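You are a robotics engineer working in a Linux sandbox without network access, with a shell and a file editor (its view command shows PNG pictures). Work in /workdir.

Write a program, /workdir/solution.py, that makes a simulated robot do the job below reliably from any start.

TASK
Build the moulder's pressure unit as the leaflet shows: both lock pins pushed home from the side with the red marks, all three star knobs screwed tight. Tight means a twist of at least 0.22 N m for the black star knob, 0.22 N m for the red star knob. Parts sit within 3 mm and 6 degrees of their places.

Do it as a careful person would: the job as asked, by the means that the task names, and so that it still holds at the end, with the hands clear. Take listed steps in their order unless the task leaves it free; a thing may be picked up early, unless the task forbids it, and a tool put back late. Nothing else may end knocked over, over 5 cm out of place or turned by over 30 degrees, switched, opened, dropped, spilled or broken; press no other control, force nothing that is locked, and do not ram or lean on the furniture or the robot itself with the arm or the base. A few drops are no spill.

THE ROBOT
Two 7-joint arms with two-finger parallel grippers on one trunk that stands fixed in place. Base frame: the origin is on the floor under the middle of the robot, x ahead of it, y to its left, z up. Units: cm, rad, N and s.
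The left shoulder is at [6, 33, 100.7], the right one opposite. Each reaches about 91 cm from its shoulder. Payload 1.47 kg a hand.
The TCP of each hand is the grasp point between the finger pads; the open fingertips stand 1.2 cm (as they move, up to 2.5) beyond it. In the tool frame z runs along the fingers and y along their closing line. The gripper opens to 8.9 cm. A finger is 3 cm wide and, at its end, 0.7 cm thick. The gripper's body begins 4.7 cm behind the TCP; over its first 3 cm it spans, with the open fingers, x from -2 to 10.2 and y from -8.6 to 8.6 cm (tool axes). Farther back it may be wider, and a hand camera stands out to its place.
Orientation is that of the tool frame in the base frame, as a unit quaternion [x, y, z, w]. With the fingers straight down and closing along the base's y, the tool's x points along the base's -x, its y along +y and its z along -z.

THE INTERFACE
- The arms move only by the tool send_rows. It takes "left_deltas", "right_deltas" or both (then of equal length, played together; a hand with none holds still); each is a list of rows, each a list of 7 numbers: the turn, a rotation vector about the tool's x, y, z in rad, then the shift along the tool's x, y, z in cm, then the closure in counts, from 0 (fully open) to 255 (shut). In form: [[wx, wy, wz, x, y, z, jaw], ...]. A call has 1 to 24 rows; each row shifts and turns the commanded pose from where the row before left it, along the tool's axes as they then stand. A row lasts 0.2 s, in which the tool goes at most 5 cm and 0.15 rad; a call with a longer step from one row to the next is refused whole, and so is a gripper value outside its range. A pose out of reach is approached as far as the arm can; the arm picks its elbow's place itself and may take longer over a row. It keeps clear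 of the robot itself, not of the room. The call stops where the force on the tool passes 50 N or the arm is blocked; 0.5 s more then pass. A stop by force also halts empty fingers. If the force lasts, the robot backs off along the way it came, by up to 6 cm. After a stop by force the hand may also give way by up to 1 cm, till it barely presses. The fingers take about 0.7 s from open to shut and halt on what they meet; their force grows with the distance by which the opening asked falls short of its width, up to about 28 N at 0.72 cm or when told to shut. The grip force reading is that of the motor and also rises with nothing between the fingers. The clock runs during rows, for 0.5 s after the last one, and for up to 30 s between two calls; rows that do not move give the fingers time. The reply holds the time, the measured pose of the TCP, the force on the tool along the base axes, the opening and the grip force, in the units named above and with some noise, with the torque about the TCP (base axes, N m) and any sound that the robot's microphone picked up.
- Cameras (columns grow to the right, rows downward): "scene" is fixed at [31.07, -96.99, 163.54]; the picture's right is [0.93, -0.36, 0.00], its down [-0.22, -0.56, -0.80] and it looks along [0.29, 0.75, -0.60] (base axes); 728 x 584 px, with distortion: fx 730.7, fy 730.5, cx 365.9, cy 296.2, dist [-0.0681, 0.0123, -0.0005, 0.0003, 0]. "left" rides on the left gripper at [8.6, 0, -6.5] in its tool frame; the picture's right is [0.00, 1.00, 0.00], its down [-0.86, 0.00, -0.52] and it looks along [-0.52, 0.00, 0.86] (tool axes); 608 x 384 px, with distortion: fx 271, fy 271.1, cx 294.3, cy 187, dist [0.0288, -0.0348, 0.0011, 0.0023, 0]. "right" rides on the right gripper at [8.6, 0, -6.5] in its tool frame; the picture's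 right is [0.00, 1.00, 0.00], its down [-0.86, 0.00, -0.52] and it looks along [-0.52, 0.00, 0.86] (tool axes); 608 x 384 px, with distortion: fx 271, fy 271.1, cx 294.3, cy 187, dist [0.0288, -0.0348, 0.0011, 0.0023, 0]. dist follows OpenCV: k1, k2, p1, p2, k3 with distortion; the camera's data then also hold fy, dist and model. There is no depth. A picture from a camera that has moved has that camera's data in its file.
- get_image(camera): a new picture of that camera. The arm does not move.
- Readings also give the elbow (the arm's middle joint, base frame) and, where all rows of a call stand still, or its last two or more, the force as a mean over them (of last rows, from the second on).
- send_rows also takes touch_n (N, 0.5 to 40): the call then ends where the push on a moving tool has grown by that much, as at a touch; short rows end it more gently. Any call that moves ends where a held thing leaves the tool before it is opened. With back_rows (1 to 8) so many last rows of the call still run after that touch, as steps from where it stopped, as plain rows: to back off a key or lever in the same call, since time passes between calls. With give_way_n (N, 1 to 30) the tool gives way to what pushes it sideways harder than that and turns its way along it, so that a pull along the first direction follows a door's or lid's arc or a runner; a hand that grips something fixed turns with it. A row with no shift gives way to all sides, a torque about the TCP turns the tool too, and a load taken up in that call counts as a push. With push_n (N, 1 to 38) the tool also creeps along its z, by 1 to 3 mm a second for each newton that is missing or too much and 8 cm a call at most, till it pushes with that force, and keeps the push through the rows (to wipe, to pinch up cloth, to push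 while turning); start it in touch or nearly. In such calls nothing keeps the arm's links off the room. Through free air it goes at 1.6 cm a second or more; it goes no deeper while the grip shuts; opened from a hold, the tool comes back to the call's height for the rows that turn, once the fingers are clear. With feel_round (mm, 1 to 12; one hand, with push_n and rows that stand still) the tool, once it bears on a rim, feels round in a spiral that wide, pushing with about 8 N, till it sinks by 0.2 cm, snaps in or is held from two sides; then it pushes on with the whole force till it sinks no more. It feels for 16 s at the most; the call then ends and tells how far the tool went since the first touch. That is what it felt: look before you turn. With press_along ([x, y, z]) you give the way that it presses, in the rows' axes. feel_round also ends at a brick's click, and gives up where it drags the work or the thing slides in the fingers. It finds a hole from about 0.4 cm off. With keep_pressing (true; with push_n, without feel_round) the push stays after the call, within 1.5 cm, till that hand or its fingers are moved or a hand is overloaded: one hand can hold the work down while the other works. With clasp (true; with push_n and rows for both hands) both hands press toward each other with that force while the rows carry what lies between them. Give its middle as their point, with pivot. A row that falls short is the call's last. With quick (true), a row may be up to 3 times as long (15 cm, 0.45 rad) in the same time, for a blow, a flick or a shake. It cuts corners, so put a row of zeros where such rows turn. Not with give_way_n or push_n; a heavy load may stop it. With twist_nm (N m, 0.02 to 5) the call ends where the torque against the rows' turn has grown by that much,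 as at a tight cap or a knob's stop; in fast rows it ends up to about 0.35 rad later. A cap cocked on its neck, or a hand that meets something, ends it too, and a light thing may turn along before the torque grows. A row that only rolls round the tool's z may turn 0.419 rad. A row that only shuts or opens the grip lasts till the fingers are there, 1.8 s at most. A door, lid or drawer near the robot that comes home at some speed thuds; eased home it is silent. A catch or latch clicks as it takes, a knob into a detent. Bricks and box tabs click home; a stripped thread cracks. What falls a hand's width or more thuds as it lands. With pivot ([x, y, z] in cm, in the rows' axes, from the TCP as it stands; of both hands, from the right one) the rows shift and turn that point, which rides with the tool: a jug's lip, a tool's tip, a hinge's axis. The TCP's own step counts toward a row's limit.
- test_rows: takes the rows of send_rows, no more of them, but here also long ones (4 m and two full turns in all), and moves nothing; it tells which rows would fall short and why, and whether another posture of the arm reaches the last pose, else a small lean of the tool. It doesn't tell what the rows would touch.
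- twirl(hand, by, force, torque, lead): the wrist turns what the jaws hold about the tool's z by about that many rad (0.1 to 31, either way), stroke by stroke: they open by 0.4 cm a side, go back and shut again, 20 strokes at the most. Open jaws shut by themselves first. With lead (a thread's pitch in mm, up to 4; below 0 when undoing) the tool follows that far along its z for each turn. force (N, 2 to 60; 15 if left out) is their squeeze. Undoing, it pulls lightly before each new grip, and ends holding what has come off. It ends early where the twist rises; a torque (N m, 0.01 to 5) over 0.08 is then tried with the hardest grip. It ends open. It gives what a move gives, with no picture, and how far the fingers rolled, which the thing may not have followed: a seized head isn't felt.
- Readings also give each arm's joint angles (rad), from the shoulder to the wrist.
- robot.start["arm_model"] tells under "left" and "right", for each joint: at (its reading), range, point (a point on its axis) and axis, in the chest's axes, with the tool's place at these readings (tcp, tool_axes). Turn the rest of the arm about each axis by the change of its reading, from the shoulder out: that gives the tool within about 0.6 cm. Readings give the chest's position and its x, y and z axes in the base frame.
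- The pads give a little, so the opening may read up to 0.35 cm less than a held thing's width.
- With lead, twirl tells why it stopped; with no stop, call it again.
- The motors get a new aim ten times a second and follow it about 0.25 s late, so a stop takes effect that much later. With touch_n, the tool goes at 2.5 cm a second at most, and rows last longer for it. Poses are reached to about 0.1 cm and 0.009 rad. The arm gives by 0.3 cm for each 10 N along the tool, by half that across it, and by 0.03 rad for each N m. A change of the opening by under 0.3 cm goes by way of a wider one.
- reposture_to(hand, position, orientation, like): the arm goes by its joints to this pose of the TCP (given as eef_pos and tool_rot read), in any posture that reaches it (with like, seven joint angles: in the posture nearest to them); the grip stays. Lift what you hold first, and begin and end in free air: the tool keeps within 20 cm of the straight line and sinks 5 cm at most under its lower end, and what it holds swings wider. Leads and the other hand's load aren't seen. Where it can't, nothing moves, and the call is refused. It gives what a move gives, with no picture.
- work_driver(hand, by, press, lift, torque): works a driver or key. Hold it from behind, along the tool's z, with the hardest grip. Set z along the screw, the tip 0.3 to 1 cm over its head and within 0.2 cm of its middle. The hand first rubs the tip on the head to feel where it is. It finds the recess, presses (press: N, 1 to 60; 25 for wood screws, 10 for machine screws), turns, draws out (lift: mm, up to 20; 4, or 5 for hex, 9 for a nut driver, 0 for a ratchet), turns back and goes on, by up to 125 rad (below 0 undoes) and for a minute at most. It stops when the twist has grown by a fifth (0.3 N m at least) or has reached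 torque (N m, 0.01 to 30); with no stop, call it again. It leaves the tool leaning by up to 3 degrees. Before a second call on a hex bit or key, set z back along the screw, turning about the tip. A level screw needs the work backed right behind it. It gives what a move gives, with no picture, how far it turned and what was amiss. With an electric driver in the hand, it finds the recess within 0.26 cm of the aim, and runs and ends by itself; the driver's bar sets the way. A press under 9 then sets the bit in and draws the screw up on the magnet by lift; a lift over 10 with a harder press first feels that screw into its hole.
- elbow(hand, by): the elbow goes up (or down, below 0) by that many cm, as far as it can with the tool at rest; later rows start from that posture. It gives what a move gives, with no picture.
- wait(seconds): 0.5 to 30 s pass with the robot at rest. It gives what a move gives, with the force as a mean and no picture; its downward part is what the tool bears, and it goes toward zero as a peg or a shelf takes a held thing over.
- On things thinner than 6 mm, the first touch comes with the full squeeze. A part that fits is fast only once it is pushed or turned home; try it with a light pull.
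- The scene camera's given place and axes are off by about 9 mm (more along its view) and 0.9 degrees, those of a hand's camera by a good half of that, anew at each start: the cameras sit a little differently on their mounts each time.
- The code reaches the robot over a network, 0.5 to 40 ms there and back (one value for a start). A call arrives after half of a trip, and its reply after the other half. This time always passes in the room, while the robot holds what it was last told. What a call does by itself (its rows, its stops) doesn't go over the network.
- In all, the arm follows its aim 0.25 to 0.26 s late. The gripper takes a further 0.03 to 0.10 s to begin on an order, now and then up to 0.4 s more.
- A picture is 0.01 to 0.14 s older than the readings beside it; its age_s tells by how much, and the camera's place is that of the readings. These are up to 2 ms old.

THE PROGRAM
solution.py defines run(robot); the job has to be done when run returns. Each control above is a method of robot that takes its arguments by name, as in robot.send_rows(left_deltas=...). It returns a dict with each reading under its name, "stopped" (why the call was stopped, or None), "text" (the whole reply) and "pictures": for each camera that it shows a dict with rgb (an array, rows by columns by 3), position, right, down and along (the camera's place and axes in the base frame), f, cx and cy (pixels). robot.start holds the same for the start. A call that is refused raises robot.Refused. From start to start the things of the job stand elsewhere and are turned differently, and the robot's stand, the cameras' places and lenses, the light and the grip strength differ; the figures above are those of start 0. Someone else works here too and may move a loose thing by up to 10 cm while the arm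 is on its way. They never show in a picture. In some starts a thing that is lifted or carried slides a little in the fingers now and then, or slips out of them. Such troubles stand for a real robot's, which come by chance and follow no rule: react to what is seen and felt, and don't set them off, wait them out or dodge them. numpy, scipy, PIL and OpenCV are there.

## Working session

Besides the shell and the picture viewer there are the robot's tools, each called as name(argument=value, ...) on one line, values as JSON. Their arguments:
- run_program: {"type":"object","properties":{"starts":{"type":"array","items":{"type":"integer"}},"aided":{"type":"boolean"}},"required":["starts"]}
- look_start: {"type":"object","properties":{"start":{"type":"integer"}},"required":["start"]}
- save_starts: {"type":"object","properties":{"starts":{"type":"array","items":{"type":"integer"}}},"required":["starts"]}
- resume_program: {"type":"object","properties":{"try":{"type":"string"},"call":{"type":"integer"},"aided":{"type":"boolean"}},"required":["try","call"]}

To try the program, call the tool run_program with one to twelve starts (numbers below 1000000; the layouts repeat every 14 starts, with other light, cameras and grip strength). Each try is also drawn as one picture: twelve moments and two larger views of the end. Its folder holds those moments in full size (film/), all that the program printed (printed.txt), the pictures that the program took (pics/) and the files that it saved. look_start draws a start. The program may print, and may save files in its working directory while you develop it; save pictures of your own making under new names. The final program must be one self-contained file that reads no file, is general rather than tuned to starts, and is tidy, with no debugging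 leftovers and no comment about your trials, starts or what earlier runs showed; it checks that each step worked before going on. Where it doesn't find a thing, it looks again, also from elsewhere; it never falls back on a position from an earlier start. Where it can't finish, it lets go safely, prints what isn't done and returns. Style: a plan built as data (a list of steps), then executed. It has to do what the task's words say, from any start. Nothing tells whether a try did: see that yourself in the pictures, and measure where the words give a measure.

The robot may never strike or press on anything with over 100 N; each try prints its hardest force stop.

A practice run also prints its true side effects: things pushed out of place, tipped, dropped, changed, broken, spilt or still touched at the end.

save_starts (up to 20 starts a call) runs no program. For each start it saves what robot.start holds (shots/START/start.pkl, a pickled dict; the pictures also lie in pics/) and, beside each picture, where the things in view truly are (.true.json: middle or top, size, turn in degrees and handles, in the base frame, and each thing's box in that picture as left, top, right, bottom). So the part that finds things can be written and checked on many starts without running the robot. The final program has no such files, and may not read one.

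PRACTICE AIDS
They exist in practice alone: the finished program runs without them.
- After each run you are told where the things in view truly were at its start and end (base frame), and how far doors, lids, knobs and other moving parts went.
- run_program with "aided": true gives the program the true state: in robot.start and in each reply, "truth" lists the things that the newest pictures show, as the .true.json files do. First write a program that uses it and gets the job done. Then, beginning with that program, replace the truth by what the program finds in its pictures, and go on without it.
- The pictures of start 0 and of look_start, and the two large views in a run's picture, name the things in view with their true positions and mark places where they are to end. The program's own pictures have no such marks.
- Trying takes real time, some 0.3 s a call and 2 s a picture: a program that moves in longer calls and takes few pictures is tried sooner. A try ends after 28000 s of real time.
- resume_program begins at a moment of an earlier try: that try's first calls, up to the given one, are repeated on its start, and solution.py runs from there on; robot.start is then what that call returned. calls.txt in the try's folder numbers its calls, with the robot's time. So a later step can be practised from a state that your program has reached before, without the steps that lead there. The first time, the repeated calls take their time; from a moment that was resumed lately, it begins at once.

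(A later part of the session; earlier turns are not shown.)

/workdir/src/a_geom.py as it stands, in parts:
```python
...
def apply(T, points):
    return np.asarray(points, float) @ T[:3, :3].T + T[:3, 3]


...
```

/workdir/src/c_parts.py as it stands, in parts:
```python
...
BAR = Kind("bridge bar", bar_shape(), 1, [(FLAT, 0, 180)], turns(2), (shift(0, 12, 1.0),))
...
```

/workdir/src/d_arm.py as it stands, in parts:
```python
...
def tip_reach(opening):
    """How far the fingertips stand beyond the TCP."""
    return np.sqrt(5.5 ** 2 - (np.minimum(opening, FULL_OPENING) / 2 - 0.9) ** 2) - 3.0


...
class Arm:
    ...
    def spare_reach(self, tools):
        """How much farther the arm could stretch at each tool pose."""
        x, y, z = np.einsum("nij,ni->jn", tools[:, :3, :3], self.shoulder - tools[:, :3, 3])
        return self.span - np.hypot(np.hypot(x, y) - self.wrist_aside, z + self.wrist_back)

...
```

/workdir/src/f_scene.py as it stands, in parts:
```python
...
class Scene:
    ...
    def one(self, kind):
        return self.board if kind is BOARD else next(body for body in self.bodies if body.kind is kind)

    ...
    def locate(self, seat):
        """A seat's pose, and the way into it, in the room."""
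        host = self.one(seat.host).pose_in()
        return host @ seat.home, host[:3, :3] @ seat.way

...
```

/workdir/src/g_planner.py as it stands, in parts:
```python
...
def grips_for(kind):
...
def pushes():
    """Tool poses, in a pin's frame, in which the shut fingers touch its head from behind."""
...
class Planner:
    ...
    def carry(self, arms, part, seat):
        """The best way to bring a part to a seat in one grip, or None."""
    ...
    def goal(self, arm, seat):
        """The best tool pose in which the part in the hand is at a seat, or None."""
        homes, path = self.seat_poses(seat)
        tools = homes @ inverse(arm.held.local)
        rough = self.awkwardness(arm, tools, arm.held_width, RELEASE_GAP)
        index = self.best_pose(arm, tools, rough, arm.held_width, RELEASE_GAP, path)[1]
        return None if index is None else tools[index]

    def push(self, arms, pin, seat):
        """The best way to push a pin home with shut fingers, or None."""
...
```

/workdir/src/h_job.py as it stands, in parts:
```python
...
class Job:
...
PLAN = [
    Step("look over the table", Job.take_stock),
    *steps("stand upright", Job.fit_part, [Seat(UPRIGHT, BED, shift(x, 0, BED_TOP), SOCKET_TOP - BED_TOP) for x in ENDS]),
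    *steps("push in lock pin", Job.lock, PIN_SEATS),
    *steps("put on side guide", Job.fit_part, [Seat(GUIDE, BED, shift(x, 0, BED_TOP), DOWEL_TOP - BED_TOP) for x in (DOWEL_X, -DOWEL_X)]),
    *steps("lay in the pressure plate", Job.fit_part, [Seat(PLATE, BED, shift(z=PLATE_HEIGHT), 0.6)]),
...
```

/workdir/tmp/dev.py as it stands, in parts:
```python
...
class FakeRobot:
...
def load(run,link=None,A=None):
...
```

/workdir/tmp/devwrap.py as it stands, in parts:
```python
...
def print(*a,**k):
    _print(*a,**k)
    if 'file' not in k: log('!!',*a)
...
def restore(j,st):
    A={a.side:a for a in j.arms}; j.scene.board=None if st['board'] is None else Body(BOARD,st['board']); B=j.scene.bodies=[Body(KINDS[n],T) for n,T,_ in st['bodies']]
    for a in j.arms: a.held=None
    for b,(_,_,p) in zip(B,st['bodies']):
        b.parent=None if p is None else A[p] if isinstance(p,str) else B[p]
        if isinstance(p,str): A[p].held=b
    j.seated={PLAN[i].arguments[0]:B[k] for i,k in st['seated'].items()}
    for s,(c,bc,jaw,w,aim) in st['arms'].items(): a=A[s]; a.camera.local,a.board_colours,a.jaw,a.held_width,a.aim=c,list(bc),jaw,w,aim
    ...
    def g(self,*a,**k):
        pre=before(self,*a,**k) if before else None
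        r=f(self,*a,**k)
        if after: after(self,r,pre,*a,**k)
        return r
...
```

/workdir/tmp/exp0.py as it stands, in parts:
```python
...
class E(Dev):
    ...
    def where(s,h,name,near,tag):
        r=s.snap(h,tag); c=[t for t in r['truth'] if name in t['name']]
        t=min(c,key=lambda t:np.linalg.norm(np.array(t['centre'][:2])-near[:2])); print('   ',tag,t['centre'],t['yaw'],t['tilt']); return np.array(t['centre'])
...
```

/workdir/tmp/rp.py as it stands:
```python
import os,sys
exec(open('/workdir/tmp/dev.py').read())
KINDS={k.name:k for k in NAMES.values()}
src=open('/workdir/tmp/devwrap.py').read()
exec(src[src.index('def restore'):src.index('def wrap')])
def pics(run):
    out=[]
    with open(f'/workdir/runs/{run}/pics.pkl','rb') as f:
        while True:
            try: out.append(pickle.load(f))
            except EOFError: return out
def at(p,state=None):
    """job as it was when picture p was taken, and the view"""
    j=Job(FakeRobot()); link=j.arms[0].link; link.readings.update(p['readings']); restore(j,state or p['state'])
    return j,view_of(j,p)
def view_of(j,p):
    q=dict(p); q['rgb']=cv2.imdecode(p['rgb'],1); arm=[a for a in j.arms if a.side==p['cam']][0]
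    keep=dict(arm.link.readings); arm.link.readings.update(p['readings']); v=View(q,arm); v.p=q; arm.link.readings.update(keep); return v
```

```bash
cd /workdir && ls runs/016_start1/film; sed -n '/== 9 /,$p' runs/016_start2/log.txt | cut -c1-210 | head -7;  sed -n '/== 9 /,$p' runs/016_start10/log.txt | cut -c1-210 | head -7; sed -n '/== 9 /,/== 10/p' runs/016_start5/log.txt | cut -c1-210; sed -n '/== 9 /,/== 10/p' runs/016_start7/log.txt | cut -c1-210; grep -h '!!' -B4 runs/016_start7/log.txt | cut -c1-200;  grep -h 'missed' -B4 -A6 runs/016_start1/log.txt | cut -c1-200; head -8 runs/016_start10/log.txt
```

```text
00_0s.png
01_25s.png
02_41s.png
03_81s.png
04_105s.png
05_134s.png
06_160s.png
07_200s.png
08_260s.png
09_322s.png
10_382s.png
11_461s.png
[244 399s] == 9 put on the bridge bar real 572
[244 399s]  pick bridge bar left 3.4 at [81.52  4.49 75.94] (29,-12 h-72) (29,-12 h-43)
[250 412s]   search bridge bar #43 0.94 (array([81.53,  4.52, 75.94]), 'err[ 0.03  0.02 -0.06] t1/0 y0.1')
[253 418s]    shut 3.32 before [ 0.08 -0.05  0.05] after [ 0.3  -0.24 -0.01  0.09 -0.07  0.01] F [0.7 0.1 0.1]
[254 419s]   picked 3.32
[257 425s]    touch 6 short [0.01 0.05 1.84] F [ 0.6 -1.4 -1.1]
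[257 425s] !! put on the bridge bar: the left hand met something on its way
[301 470s] == 9 put on the bridge bar real 675
[301 470s]  pick bridge bar left 4.6 at [81.51 14.49 76.02] (39,-11 h-79) (39,-9 h-76)
[307 484s]   search bridge bar #60 1.01 (array([81.55, 14.5 , 76.04]), 'err[0.02 0.   0.04] t3/0 y-0.2')
[310 489s]    shut 3.29 before [ 0.06 -0.11 -0.05] after [ 0.12  0.36  0.04  0.06 -0.09 -0.01] F [0.3 0.5 0.9]
[311 490s]   picked 3.29
[314 495s]    touch 6 short [ 0.01 -0.01  1.77] F [ 0.4 -1.   0.1]
[314 495s] !! put on the bridge bar: the left hand met something on its way
[246 396s] == 9 put on the bridge bar real 543
[246 396s]  pick bridge bar left 4.1 at [81.5   9.5  76.01] (19,-15 h-70) (19,-15 h24)
[252 409s]   search bridge bar #43 1.00 (array([81.47,  9.5 , 76.  ]), 'err[-0.03  0.    0.  ] t0/0 y-0.1')
[255 414s]    shut 3.37 before [-0.02 -0.14 -0.09] after [ 0.21 -0.23 -0.06 -0.01 -0.05  0.01] F [-1.1 -0.5 -0.5]
[256 416s]   picked 3.37
[261 426s]   unit #44 0.85 moved [-0.01 -0.06  0.02  0.03] err[-0.04  0.11 -0.05] t0/0 y0.2
[261 426s]   held #44 0.71 d[-0.    0.03 -0.  ] r[-0.4 -0.2 -0.1] err[-0.04 -0.05  0.05] t1/1 y0.2 open 3.37
[263 431s]    touch 4 short [-0.01  0.04  0.47] F [ 0.6 -0.4 -0.2]
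[263 431s]   press_in True off [-0.01  0.04  0.07] F [ 0.6 -0.4 -0.2] M [-0.03  0.02 -0.04]
[267 434s]   unit #45 0.85 moved [ 0.02  0.02 -0.02  0.01] err[-0.02  0.1  -0.05] t0/0 y0.2
[267 434s]   placed #45 0.84 d[-0.01  0.08 -0.01] r[-0.6  0.  -0. ] err[ 0.06 -0.02 -0.06] t1/0 y0.2
[267 434s] == 10 put on washer 1 real 599
[272 445s] == 9 put on the bridge bar real 620
[272 445s]  pick bridge bar left 2.8 at [81.15  3.6  75.98] (29,-13 h-69) (29,-12 h-65)
[278 458s]   search bridge bar #48 0.97 (array([81.17,  3.59, 75.96]), 'err[-0.04 -0.01 -0.04] t2/0 y0.6')
[281 462s]    shut 3.31 before [-0.11  0.1  -0.17] after [-0.09 -0.08  0.09 -0.04  0.01 -0.19] F [-1.2 -0.1  2.6]
[282 464s]   picked 3.31
[287 470s]   unit #49 0.82 moved [ 0.02 -0.05 -0.01  0.01] err[ 0.05 -0.01 -0.02] t0/0 y0.5
[287 470s]   held #49 0.64 d[-0.02  0.05 -0.03] r[ 0.3 -0.1 -0.4] err[-0.02 -0.03 -0.03] t0/2 y-0.0 open 3.31
[289 476s]    touch 4 short [0.07 0.05 0.43] F [-0.4  0.9 -1.2]
[289 476s]   press_in True off [0.07 0.05 0.03] F [-0.4  0.9 -1.2] M [ 0.   -0.04 -0.01]
[293 479s]   unit #50 0.76 moved [-0.02  0.    0.01  0.01] err[ 0.07 -0.01 -0.01] t0/0 y0.5
[293 479s]   placed #50 0.70 d[-0.06  0.02  0.09] r[ 0.9 -0.5 -0.3] err[-0.11  0.05  0.08] t1/0 y0.1
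[293 479s] == 10 put on washer 1 real 665
[227 380s] == 8 put on the gap sleeve real 530
[227 380s]  pick gap sleeve right 0.4 at [ 69.21 -26.57  74.96] (20,-0 h9) (20,0 h-1)
[234 392s]   search gap sleeve #41 0.94 (array([ 69.16, -26.64,  74.96]), 'err[-0.04 -0.04 -0.  ] t0/0')
[237 396s]    shut 0.0 before [-0.01  0.03 -0.17] after [-0.06  0.22 -0.1  -0.01  0.02 -0.16] F [ 0.2 -0.2  0.1]
[237 396s] !! put on the gap sleeve: the fingers missed the gap sleeve
[159 257s] == 5 put on side guide 1 real 374
[159 257s]  pick side guide left 1.0 at [63.35 51.43 74.  ] (20,-0 h-49) (20,0 h32)
[165 268s]   search side guide #31 0.98 (array([63.34, 51.4 , 73.97]), 'err[ 0.03 -0.   -0.04] t0/0 y0.3')
[168 273s]    shut 0.02 before [-0.01 -0.1  -0.07] after [ 0.11 -0.09  0.01 -0.02 -0.1  -0.07] F [-0.5  0.2 -0.1]
[168 273s] !! put on side guide 1: the fingers missed the side guide
[170 276s]  pick side guide left 1.0 at [63.34 51.4  73.97] (20,-0 h-49) (20,0 h32)
[174 280s]   search side guide #32 0.80 (array([69.91, 51.95, 74.  ]), 'err[ 0.01 -0.06 -0.01] t0/0 y0.5')
[174 280s]   replan 3.41
[174 280s]  pick side guide left 1.0 at [69.91 51.95 74.  ] (20,-0 h-46) (20,0 h32)
[179 285s]   search side guide #33 0.95 (array([69.92, 51.94, 73.99]), 'err[ 0.02 -0.06 -0.02] t0/0 y0.4')
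[182 290s]    shut 1.61 before [-0.04 -0.03  0.01] after [ 0.13 -0.37  0.31 -0.05 -0.    0.02] F [-0.4 -0.3  0.9]
[0 0s] == 0 look over the table real 0
[46 57s] !! look over the table: reposture_to was refused: it found no way there; nothing moved
[46 57s] !! look over the table: reposture_to was refused: it found no way there; nothing moved
[93 117s] == 1 stand upright 1 real 170
[93 117s]  pick upright left 0.1 at [ 59.46 -11.03  74.97] (20,0 h-50) (20,0 h-65)
[99 145s]   search upright #29 0.68 (array([ 59.54, -10.95,  74.98]), 'err[0.03 0.01 0.03] t1/0 y0.5')
[102 149s]    shut 2.59 before [ 0.05  0.11 -0.04] after [-0.07  0.13  0.12  0.08  0.09 -0.07] F [0.1 0.1 0.2]
[103 151s]   picked 2.59
```

View /workdir/runs/016_start1/film.png

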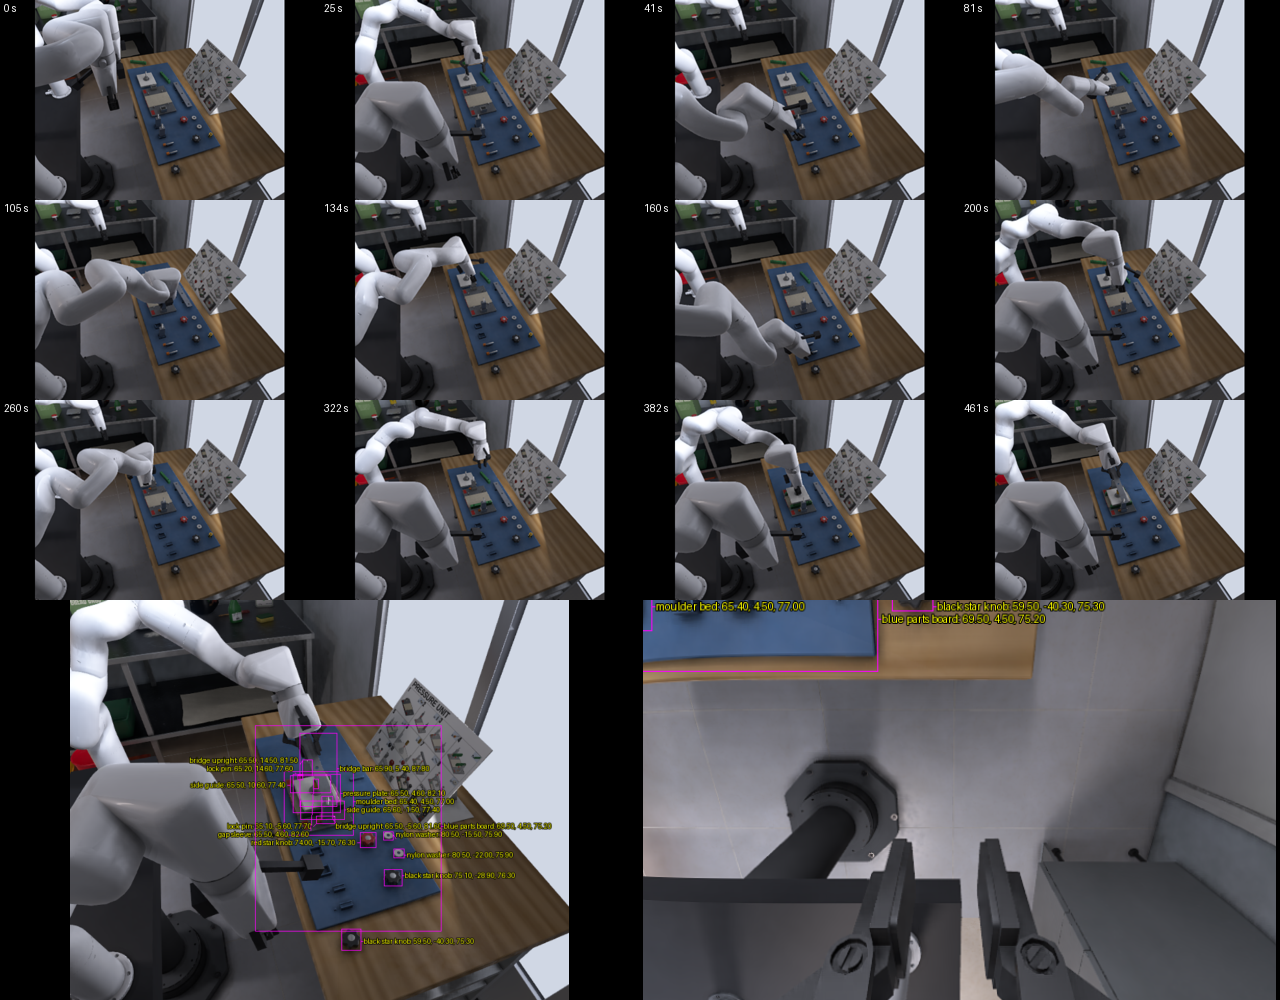

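```bash
cd /workdir && python -c "
import cv2,numpy as np
a=cv2.imread('runs/016_start1/film/11_461s.png'); print(a.shape)
ims=[cv2.resize(cv2.imread(f'runs/016_start{s}/film/'+sorted(__import__('os').listdir(f'runs/016_start{s}/film'))[-1])[140:380,290:490],None,fx=3,fy=3,interpolation=cv2.INTER_CUBIC) for s in (1,2,10)]
cv2.imwrite('tmp/a.png',np.hstack(ims))"; cat runs/016_start1/printed.txt | tail -12 | cut -c1-600
```

```text
(400, 640, 3)
put on side guide 1: the fingers missed the side guide
put on the bridge bar: the left hand met something on its way
put on the bridge bar: the left hand met something on its way
put on the bridge bar: the left hand met something on its way
put on the bridge bar: the left hand met something on its way
put on the bridge bar: the left hand met something on its way
Not done put on the bridge bar
The left hand is not clear: there is no place for the bridge bar
```

View /workdir/tmp/a.png

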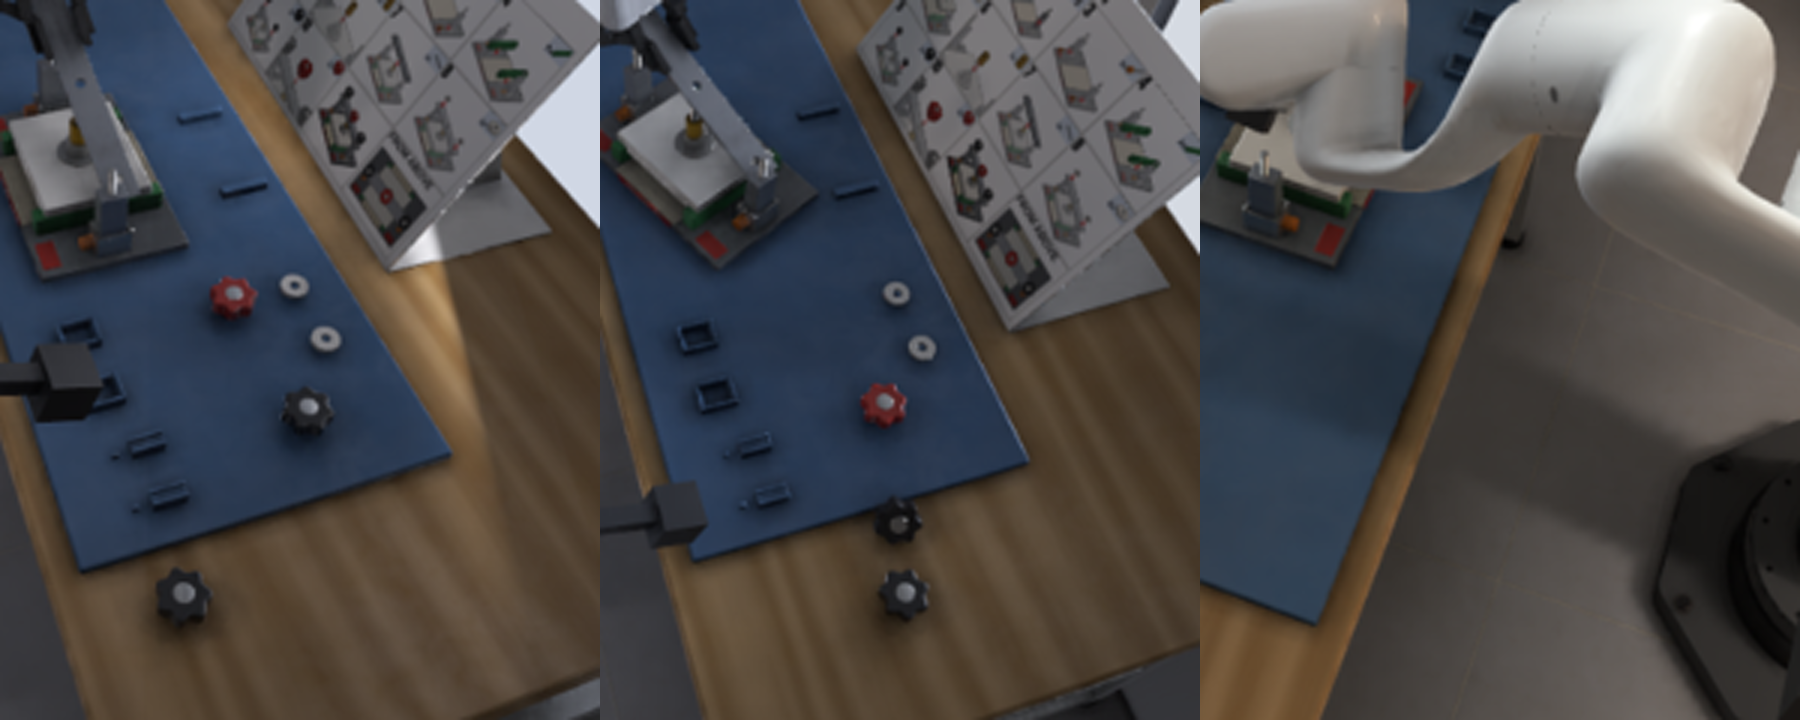

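```bash
cd /workdir && export OMP_NUM_THREADS=1 OPENBLAS_NUM_THREADS=1; cat tmp/t11.py; cat > tmp/t15.py <<'EOF'
exec(open('/workdir/tmp/rp.py').read())
params=list(itertools.product((0, -2, 2, -4, 4), range(-21, 22, 3), range(-50, 51, 10), (1.4, 1.0, 0.8, 0.6, 0.45)))
G=grips_for(BAR)[0]; base=G.costs.copy()
for s in (0,1,2,5,7,10):
    st=pickle.load(open(f'runs/016_start{s}/states.pkl','rb'))[9]; j=Job(FakeRobot()); restore(j,st); bar=j.scene.one(BAR); seat=PLAN[9].arguments[0]
    for lim in (4,2,0):
        G.costs=np.where([abs(p[0])<=lim for p in params],base,np.inf)
        c=j.planner.carry(j.arms,bar,seat)
        if c is None: print(s,lim,None); continue
        k=min(range(len(params)),key=lambda k:min(np.abs(a@G.poses[k]-c.grip).max() for a in BAR.alike))
        print(s,lim,c.arm.side,round(c.cost,1),params[k],'spare',c.arm.spare_reach((bar.local@c.grip)[None]))
EOF
python tmp/t15.py
```

```text
exec(open('/workdir/tmp/dev.py').read())
KINDS={k.name:k for k in (*PARTS,BED)}
def scene_of(L):
    link,A=arms(); S=Scene(); b,bs,m=pickle.load(open(f'/workdir/tmp/scene{L}.pkl','rb'))
    S.board=Body(BOARD,b); S.bodies=[Body(KINDS[n],T) for n,T in bs]; return A,S
def desc(T,arm): return "(%.0f,%.0f h%.0f)"%(*np.degrees(np.arcsin(T[2,:2])),(yaw_of(T@turn(Z,90))+90-arm.bearing(T[:3,3])+180)%360-180)
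def cdesc(c): 
    x=''
    if c.part.kind is BAR:
        g=np.argmin([min(np.abs(a@p-c.grip).max() for a in BAR.alike) for p in c.grips.poses]); x=str(list(itertools.product((0,-2,2,-4,4),range(-21,22,3),range(-50,51,10),(1.4,1.0,0.8,0.6,0.45)))[g])
    return f"{c.arm.side[0]}{c.cost:.1f}{desc(c.part.pose_in()@c.grip,c.arm)}{desc(c.goal,c.arm)}{x}"
SE=[Seat(UPRIGHT,BED,shift(x,0,BED_TOP),2.7) for x in(10,-10)]+[Seat(PIN,BED,shift(x,-SOCKET_FACE-PIN_HEAD,PIN_HEIGHT)@turn(X,-90),4.17,1.7,Y) for x in(10,-10)]
SE+=[Seat(GUIDE,BED,shift(x,0,BED_TOP),1.5) for x in(DOWEL_X,-DOWEL_X)]+[Seat(PLATE,BED,shift(z=PLATE_HEIGHT),0.6),Seat(SLEEVE,PLATE,shift(z=BOSS_TOP),4.85),Seat(BAR,BED,shift(z=8.8),3.0)]
SE+=[Seat(WASHER,BAR,shift(x,0,1),2.0,0.5) for x in(10,-10)]+[Seat(BLACK_KNOB,BAR,shift(x,0,2.25),0.75) for x in(10,-10)]+[Seat(RED_KNOB,BAR,shift(z=1.75),0.75)]
if __name__=='__main__':
  for L in eval(sys.argv[1]):
    A,S=scene_of(L); P=Planner(S); AR=list(A.values()); o=f"L{L} "; t0=time.time(); pins=[]
    for seat in SE:
        for k in range(4):
            st=P.next_leg(AR,S.loose(seat.kind),seat); cs=[st[1]] if st and st[0] is seat else []
            if cs or not st: break
            c=st[1]; p=c.part; o+=f"[via {cdesc(c)} "; p.local=c.goal@inverse(c.grip); o+=f"w{c.grips.width} {p.local[:2,3].round()} T{angle_between(p.local[:3,2],Z):.0f}]"
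        if not cs: o+=f"\n   {seat.kind.name} NONE\n"; p.parent=S.one(seat.host); p.local=seat.home; continue
        c=min(cs,key=lambda c:c.cost); o+=(seat.kind.name.split()[-1][:3]+':'+cdesc(c)+' ')*int(c.cost>1.7 or seat.kind is BAR)
        c.part.parent=S.one(seat.host); c.part.local=seat.home
        if seat.kind is PIN:
            pins.append((c.part,seat)); c=P.push(AR,c.part,seat); o+='' if c else 'push NONE '
    for p,seat in pins:
        c=P.push(AR,p,seat); o+='' if c else 'push NONE '
    print(o,'%.0fs'%(time.time()-t0),flush=True)
0 4 left 2.5 (0, 12, 30, 0.6) spare [0.8]
0 2 left 2.5 (0, 12, 30, 0.6) spare [0.8]
0 0 left 2.5 (0, 12, 30, 0.6) spare [0.8]
1 4 left 3.3 (4, 12, 30, 0.6) spare [0.72]
1 2 left 3.5 (0, 15, 30, 0.45) spare [0.93]
1 0 left 3.5 (0, 15, 30, 0.45) spare [0.93]
2 4 left 3.4 (4, 12, 30, 0.6) spare [0.55]
2 2 left 3.7 (2, 15, 30, 0.45) spare [1.22]
2 0 left 3.7 (0, 15, 30, 0.45) spare [0.75]
5 4 left 4.1 (-4, 15, 20, 0.6) spare [0.51]
5 2 None
5 0 None
7 4 left 2.8 (2, 12, 30, 0.6) spare [0.74]
7 2 left 2.8 (2, 12, 30, 0.6) spare [0.74]
7 0 left 3.5 (0, 15, 30, 0.45) spare [1.27]
10 4 left 4.6 (4, 9, 40, 0.45) spare [0.56]
10 2 None
10 0 None
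```

```bash
cd /workdir && sed -n 38,54p runs/016_start10/calls.txt | cut -c1-200; export OMP_NUM_THREADS=1 OPENBLAS_NUM_THREADS=1; cat > tmp/t16.py <<'EOF'
exec(open('/workdir/tmp/rp.py').read())
P=pics('016_start10')
for n in range(10,30):
    p=P[n]; s=p['cam']; r=p['readings']; print(n,s,p['state']['calls'],r[s+'_eef_pos'],r[s+'_joint angles'],r[s+'_elbow'])
EOF
python tmp/t16.py; grep -h "tighten\|run_down" runs/016_start[57]/log.txt; grep -h "touch 8\|press_in False\|!!" runs/016_start*/log.txt | grep -v bridge | cut -c1-120
```

```text
38 49.4 s reposture_to
39 50.4 s wait
40 50.4 s get_image
41 52.0 s reposture_to
42 53.0 s wait
43 53.0 s get_image
44 55.8 s reposture_to
45 56.8 s wait
46 56.8 s get_image
47 60.0 s reposture_to
48 61.8 s reposture_to
49 62.8 s wait
50 62.8 s get_image
51 65.3 s reposture_to
52 66.3 s wait
53 66.3 s get_image
54 67.6 s reposture_to
10 right 37 [66.47, -5.93, 96.35] [0.747, 0.33, -0.339, 1.92, -0.853, 0.29, 1.218] [17.81, -24.68, 126.75]
11 right 40 [66.47, -30.0, 96.38] [0.185, 0.141, -0.185, 2.265, -0.354, -0.049, 0.372] [15.13, -32.49, 129.07]
12 right 43 [61.91, 5.48, 90.79] [0.618, 0.483, -0.019, 2.068, -0.016, -0.316, 0.021] [21.06, -22.47, 124.12]
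13 right 46 [61.23, 11.12, 91.38] [1.114, 0.604, -0.431, 1.669, -0.871, 0.457, 1.541] [16.91, -15.33, 122.35]
14 left 50 [53.69, 42.04, 96.78] [-0.127, -0.244, -0.054, 2.548, 0.372, 0.251, -0.517] [4.0, 32.81, 130.13]
15 left 53 [53.66, 13.97, 96.81] [0.34, -0.136, 0.065, 2.4, -0.646, 0.375, 0.949] [6.79, 32.19, 130.31]
16 left 56 [66.52, 14.01, 96.34] [0.604, 0.236, -0.346, 2.059, -0.909, 0.164, 1.148] [16.8, 27.99, 128.16]
17 left 59 [66.5, 41.98, 96.32] [-0.424, 0.169, 0.36, 2.19, 0.766, 0.014, -0.855] [15.74, 35.13, 128.77]
18 left 62 [71.65, 10.4, 93.72] [0.328, 0.654, 0.003, 1.269, 0.002, 1.009, 0.002] [26.72, 25.76, 120.8]
19 left 65 [69.48, 16.13, 93.0] [-0.052, 0.597, 0.183, 1.449, 0.578, 1.054, -1.649] [26.86, 32.91, 121.84]
20 left 68 [66.38, 7.29, 93.03] [0.735, 0.593, -0.209, 1.457, -0.567, 1.044, 1.642] [22.08, 19.6, 121.82]
21 left 71 [60.7, 14.19, 90.8] [0.382, 0.25, -0.058, 2.459, -0.023, -0.478, 0.026] [17.41, 28.56, 127.91]
22 right 75 [53.71, -29.95, 96.79] [0.026, -0.276, 0.035, 2.594, -0.11, 0.215, 0.162] [2.96, -32.77, 130.18]
23 right 78 [53.61, -6.05, 96.76] [0.524, -0.009, 0.051, 2.239, -0.719, 0.487, 1.147] [9.85, -30.14, 129.89]
24 right 81 [66.48, -6.1, 96.36] [0.742, 0.326, -0.339, 1.927, -0.855, 0.278, 1.218] [17.44, -24.64, 126.82]
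25 right 84 [66.5, -29.94, 96.37] [0.188, 0.141, -0.187, 2.267, -0.337, -0.054, 0.36] [15.31, -32.19, 129.12]
26 right 87 [61.92, 5.45, 90.79] [0.606, 0.483, -0.005, 2.068, -0.01, -0.319, 0.012] [20.99, -22.64, 124.14]
27 right 90 [61.2, 11.03, 91.35] [1.105, 0.6, -0.419, 1.669, -0.888, 0.464, 1.553] [17.01, -15.69, 122.36]
28 right 93 [66.89, 2.72, 91.38] [0.099, 0.599, 0.421, 1.672, 0.89, 0.459, -1.555] [26.4, -28.83, 122.13]
29 left 99 [59.56, -8.49, 87.79] [0.483, 0.654, 0.133, 1.461, 0.284, 0.845, -1.133] [24.89, 22.39, 120.74]
[392 628s]   run_down left (-5,3 h149) calls 40
[423 661s]   tighten True [-0.03  0.11  0.19  0.16  0.18  0.18  0.26  0.22  0.26  0.17  0.16  0.17  0.2   0.22  0.37]
[494 778s]   run_down left (0,0 h149) calls 40
[511 796s]   tighten True [0.03 0.08 0.12 0.14 0.26 0.21 0.25 0.36]
[581 914s]   run_down left (0,0 h149) calls 40
[596 930s]   tighten True [0.   0.23 0.11 0.24 0.05 0.25 0.48]
[402 656s]   run_down right (0,0 h149) calls 40
[417 674s]   tighten True [0.   0.09 0.09 0.16 0.22 0.25 0.34]
[508 863s]   run_down left (0,0 h149) calls 40
[519 874s]   tighten True [-0.02  0.2   0.22  0.21  0.35]
[589 996s]   run_down left (0,0 h149) calls 40
[608 1018s]   tighten True [-0.02  0.07  0.1   0.22  0.17  0.19  0.24  0.3   0.37]
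[123 197s]    touch 8 short [ 0.46 -0.02  0.01] F [ 0.9 -0.7  0.9]
[152 248s]    touch 8 short [ 0.52 -0.15  0.09] F [ 0.6  0.3 -0.1]
[581 940s]    touch 8 short [0.54 0.09 0.15] F [ 0.7  1.  -0.5]
[594 962s]    touch 8 short [ 0.6  -0.17  0.11] F [ 0.4 -0.7  1. ]
[122 192s]    touch 8 short [-0.56 -0.08  0.03] F [-1.6 -0.1 -0.7]
[156 254s]    touch 8 short [-0.63  0.11 -0.09] F [-0.3  0.4  1.2]
[168 273s] !! put on side guide 1: the fingers missed the side guide
[46 57s] !! look over the table: reposture_to was refused: it found no way there; nothing moved
[46 57s] !! look over the table: reposture_to was refused: it found no way there; nothing moved
[170 255s]    touch 8 short [-0.57  0.02 -0.05] F [-0.6 -0.1  1. ]
[200 309s]    touch 8 short [-0.52  0.02  0.16] F [-2.5  1.   2.4]
[240 395s]    touch 8 short [0.06 0.03 0.57] F [-0.1  0.4  0.6]
[155 245s]    touch 8 short [ 0.09 -0.58  0.1 ] F [-0.3 -1.5 -0.8]
[329 524s]   press_in False off [-0.02  0.2   1.97] F [-0.5 -0.2 -0.1] M [-0.01 -0.03  0.  ]
[336 532s]   press_in False off [ 0.22 -0.02  1.82] F [ 0.3  0.1 -0.6] M [0.01 0.03 0.01]
[126 202s]    touch 8 short [-0.59 -0.07 -0.  ] F [-0.8  0.2  0.8]
[157 260s]    touch 8 short [-0.62  0.05 -0.02] F [-0.9  0.8  0.1]
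[237 396s] !! put on the gap sleeve: the fingers missed the gap sleeve
[619 1040s]    touch 8 short [-0.59  0.05 -0.12] F [-0.6 -0.1  0. ]
[632 1064s]    touch 8 short [-0.61 -0.02  0.05] F [-2.1  0.2 -0.4]
```

```bash
cd /workdir && sed -n '/== 3 /,/== 4 /p;/== 12 /,/run_down/p;/== 15 /,$p' runs/016_start5/log.txt | cut -c1-170; export OMP_NUM_THREADS=1 OPENBLAS_NUM_THREADS=1; cat > tmp/t17.py <<'EOF'
exec(open('/workdir/tmp/rp.py').read())
G=pushes(); 
for run,k in (('016_start5',4),('016_start5',15),('016_start5',16),('016_start0',15),('016_start7',15)):
    st=pickle.load(open(f'runs/{run}/states.pkl','rb'))[k]; j=Job(FakeRobot()); restore(j,st); seat=PLAN[3 if k==4 else k].arguments[0]
    c=j.planner.push(j.arms,j.seated[seat],seat); g=c.grip
    tip=apply(g,tip_reach(0)*Z); print(run,k,c.arm.side,round(c.cost,2),'tip in pin',tip,'z',g[:3,2],'world z',c.goal[:3,2],'y',c.goal[:3,1],'tip height over axis',(apply(c.goal,tip_reach(0)*Z)-j.scene.locate(seat)[0][:3,3])[2])
EOF
python tmp/t17.py
```

```text
[98 148s] == 3 push in lock pin 1 real 216
[98 148s]  pick lock pin left 3.0 at [ 58.21 -21.99  76.35] (0,-15 h-134) (-0,-15 h-65)
[104 158s]   search lock pin #22 0.83 (array([ 58.26, -21.95,  76.31]), 'err[0.01 0.01 0.01] t90/90')
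[107 163s]    shut 1.43 before [-0.06 -0.04 -0.12] after [-0.07 -0.29  0.31 -0.04 -0.02  0.03] F [-0.3 -0.7 -1.4]
[108 164s]   picked 1.43
[113 174s]   unit #23 0.94 moved [ 0.18 -0.06  0.13  0.01] err[-0.07  0.23 -0.06] t0/0 y0.3
[113 174s]   held #23 0.57 d[-0.01  0.05 -0.  ] r[ 0.   0.1 -0.2] err[-0.07  0.04 -0.01] t90/90 open 1.43
[115 178s]   press_in True off [-0.03 -0.03 -0.  ] F [ 0.4 -0.2  0.1] M [ 0.02 -0.01 -0.01]
[121 184s]   unit #24 0.90 moved [-0.32  0.05 -0.1   0.12] err[-0.    0.14  0.06] t0/0 y0.0
[127 194s]   unit #25 0.87 moved [ 0.04 -0.01  0.01  0.01] err[-0.02  0.14  0.07] t0/0 y0.0
[127 194s]   placed #25 0.97 d[ 0.03 -0.03 -0.02] r[0.1 0.  0.2] err[-0.02  0.02  0.1 ] t90/90
[127 194s] == 4 push in lock pin 2 real 276
[311 495s] == 12 screw on black star knob 1 real 687
[311 495s]  pick black star knob right 0.9 at [ 73.61 -24.    74.98] (40,-0 h-16) (40,0 h3)
[316 504s]   search black star knob #53 1.01 (array([ 73.62, -24.01,  74.96]), 'err[0.04 0.07 0.03] t0/0')
[319 510s]    shut 4.18 before [-0.05  0.11 -0.1 ] after [-0.33 -0.16 -0.14 -0.05  0.11 -0.11] F [ 0.7 -0.6 -0.2]
[320 511s]   picked 4.18
[325 517s]   unit #54 0.85 moved [-0.19 -0.07 -0.01  0.02] err[-0.04  0.07 -0.11] t0/0 y-0.0
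[325 517s]   held #54 0.82 d[-0.04  0.05 -0.06] r[0.2 0.4 0.2] err[-0.1  -0.03 -0.01] t0/0 open 4.18
[327 521s]    touch 4 short [0.1  0.19 1.24] F [0.2 0.7 1.3]
[329 524s]   press_in False off [-0.02  0.2   1.97] F [-0.5 -0.2 -0.1] M [-0.01 -0.03  0.  ]
[332 525s]   unit #55 0.85 moved [-0.03  0.01  0.02  0.02] err[-0.03  0.1  -0.1 ] t0/0 y-0.1
[332 525s]   held #55 0.86 d[ 0.01 -0.   -0.  ] r[0.2 0.3 0.2] err[-0.03  0.02 -0.  ] t1/0 open 4.18
[334 529s]    touch 4 short [0.06 0.04 1.22] F [-0.3 -0.3  1. ]
[336 532s]   press_in False off [ 0.22 -0.02  1.82] F [ 0.3  0.1 -0.6] M [0.01 0.03 0.01]
[339 534s]   unit #56 0.89 moved [ 0.11 -0.02 -0.01  0.02] err[-0.05  0.08 -0.08] t0/0 y0.0
[339 534s]   held #56 0.87 d[ 0.01 -0.   -0.  ] r[0.1 0.3 0.1] err[-0.07 -0.03 -0.  ] t1/0 open 4.18
[341 538s]   press_in True off [ 0.01 -0.1   0.06] F [-0.7 -0.4  3.7] M [-0.09  0.05 -0.01]
[345 541s]   unit #57 0.84 moved [-0.06  0.07 -0.01  0.  ] err[ 0.03  0.09 -0.08] t0/0 y-0.0
[345 541s]   placed #57 0.92 d[ 0.   -0.02  0.04] r[-0.2 -0.1 -0. ] err[-0.04 -0.05 -0.01] t0/0
[350 551s]   unit #58 0.71 moved [0.15 0.01 0.04 0.04] err[ 0.02  0.12 -0.04] t0/0 y0.3
[389 625s]    stop: stopped in row 4 (left hand): the torque grew by the amount asked; the commanded pose is now the measured one
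[392 628s]   run_down left (-5,3 h149) calls 40
[599 933s] == 15 press home lock pin 1 real 1639
[604 944s]   unit #70 0.77 moved [-0.08 -0.07  0.05  0.06] err[-0.04  0.16  0.04] t0/0 y0.0
[610 953s]   unit #71 0.84 moved [0.08 0.02 0.01 0.  ] err[-0.02  0.17  0.04] t0/0 y0.1
[610 953s]   placed #71 0.77 d[-0.01 -0.02 -0.03] r[0.1 0.  0. ] err[-0.06  0.06  0.07] t90/90
[610 953s] == 16 press home lock pin 2 real 1671
[613 957s]   unit #72 0.84 moved [-0.03  0.05  0.02 -0.03] err[0.02 0.19 0.02] t0/0 y0.1
[619 966s]   unit #73 0.83 moved [ 0.03 -0.02 -0.04  0.02] err[0.01 0.05 0.04] t0/0 y0.1
[619 966s]   placed #73 0.84 d[-0.02 -0.03 -0.02] r[ 0.1 -0.  -0.1] err[0.01 0.05 0.06] t90/90
[621 970s] end real 1699
016_start5 4 left 0.86 tip in pin [ 0.16  0.58 -1.5 ] z [ 0.26  0.97 -0.  ] world z [ 0.26  0.03 -0.97] y [-0.96 -0.12 -0.26] tip height over axis -0.5795554957734481
016_start5 15 left 1.74 tip in pin [ 0.08  0.29 -1.44] z [0.25 0.95 0.17] world z [ 0.23  0.2  -0.95] y [-0.96 -0.12 -0.26] tip height over axis -0.28977774788671695
016_start5 16 left 1.25 tip in pin [-0.    0.6  -1.46] z [0.   0.98 0.17] world z [-0.02  0.17 -0.98] y [-0.99 -0.12 -0.  ] tip height over axis -0.5999999999999943
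016_start0 15 left 2.7 tip in pin [ 0.  -0.  -1.5] z [-0.5   0.87 -0.  ] world z [-0.06 -0.5  -0.87] y [-0.1  -0.86  0.5 ] tip height over axis 0.0
016_start7 15 left 1.88 tip in pin [-0.    0.6  -1.46] z [0.   0.98 0.17] world z [ 0.17  0.   -0.98] y [-0.01  1.   -0.  ] tip height over axis -0.5999999999999943
```

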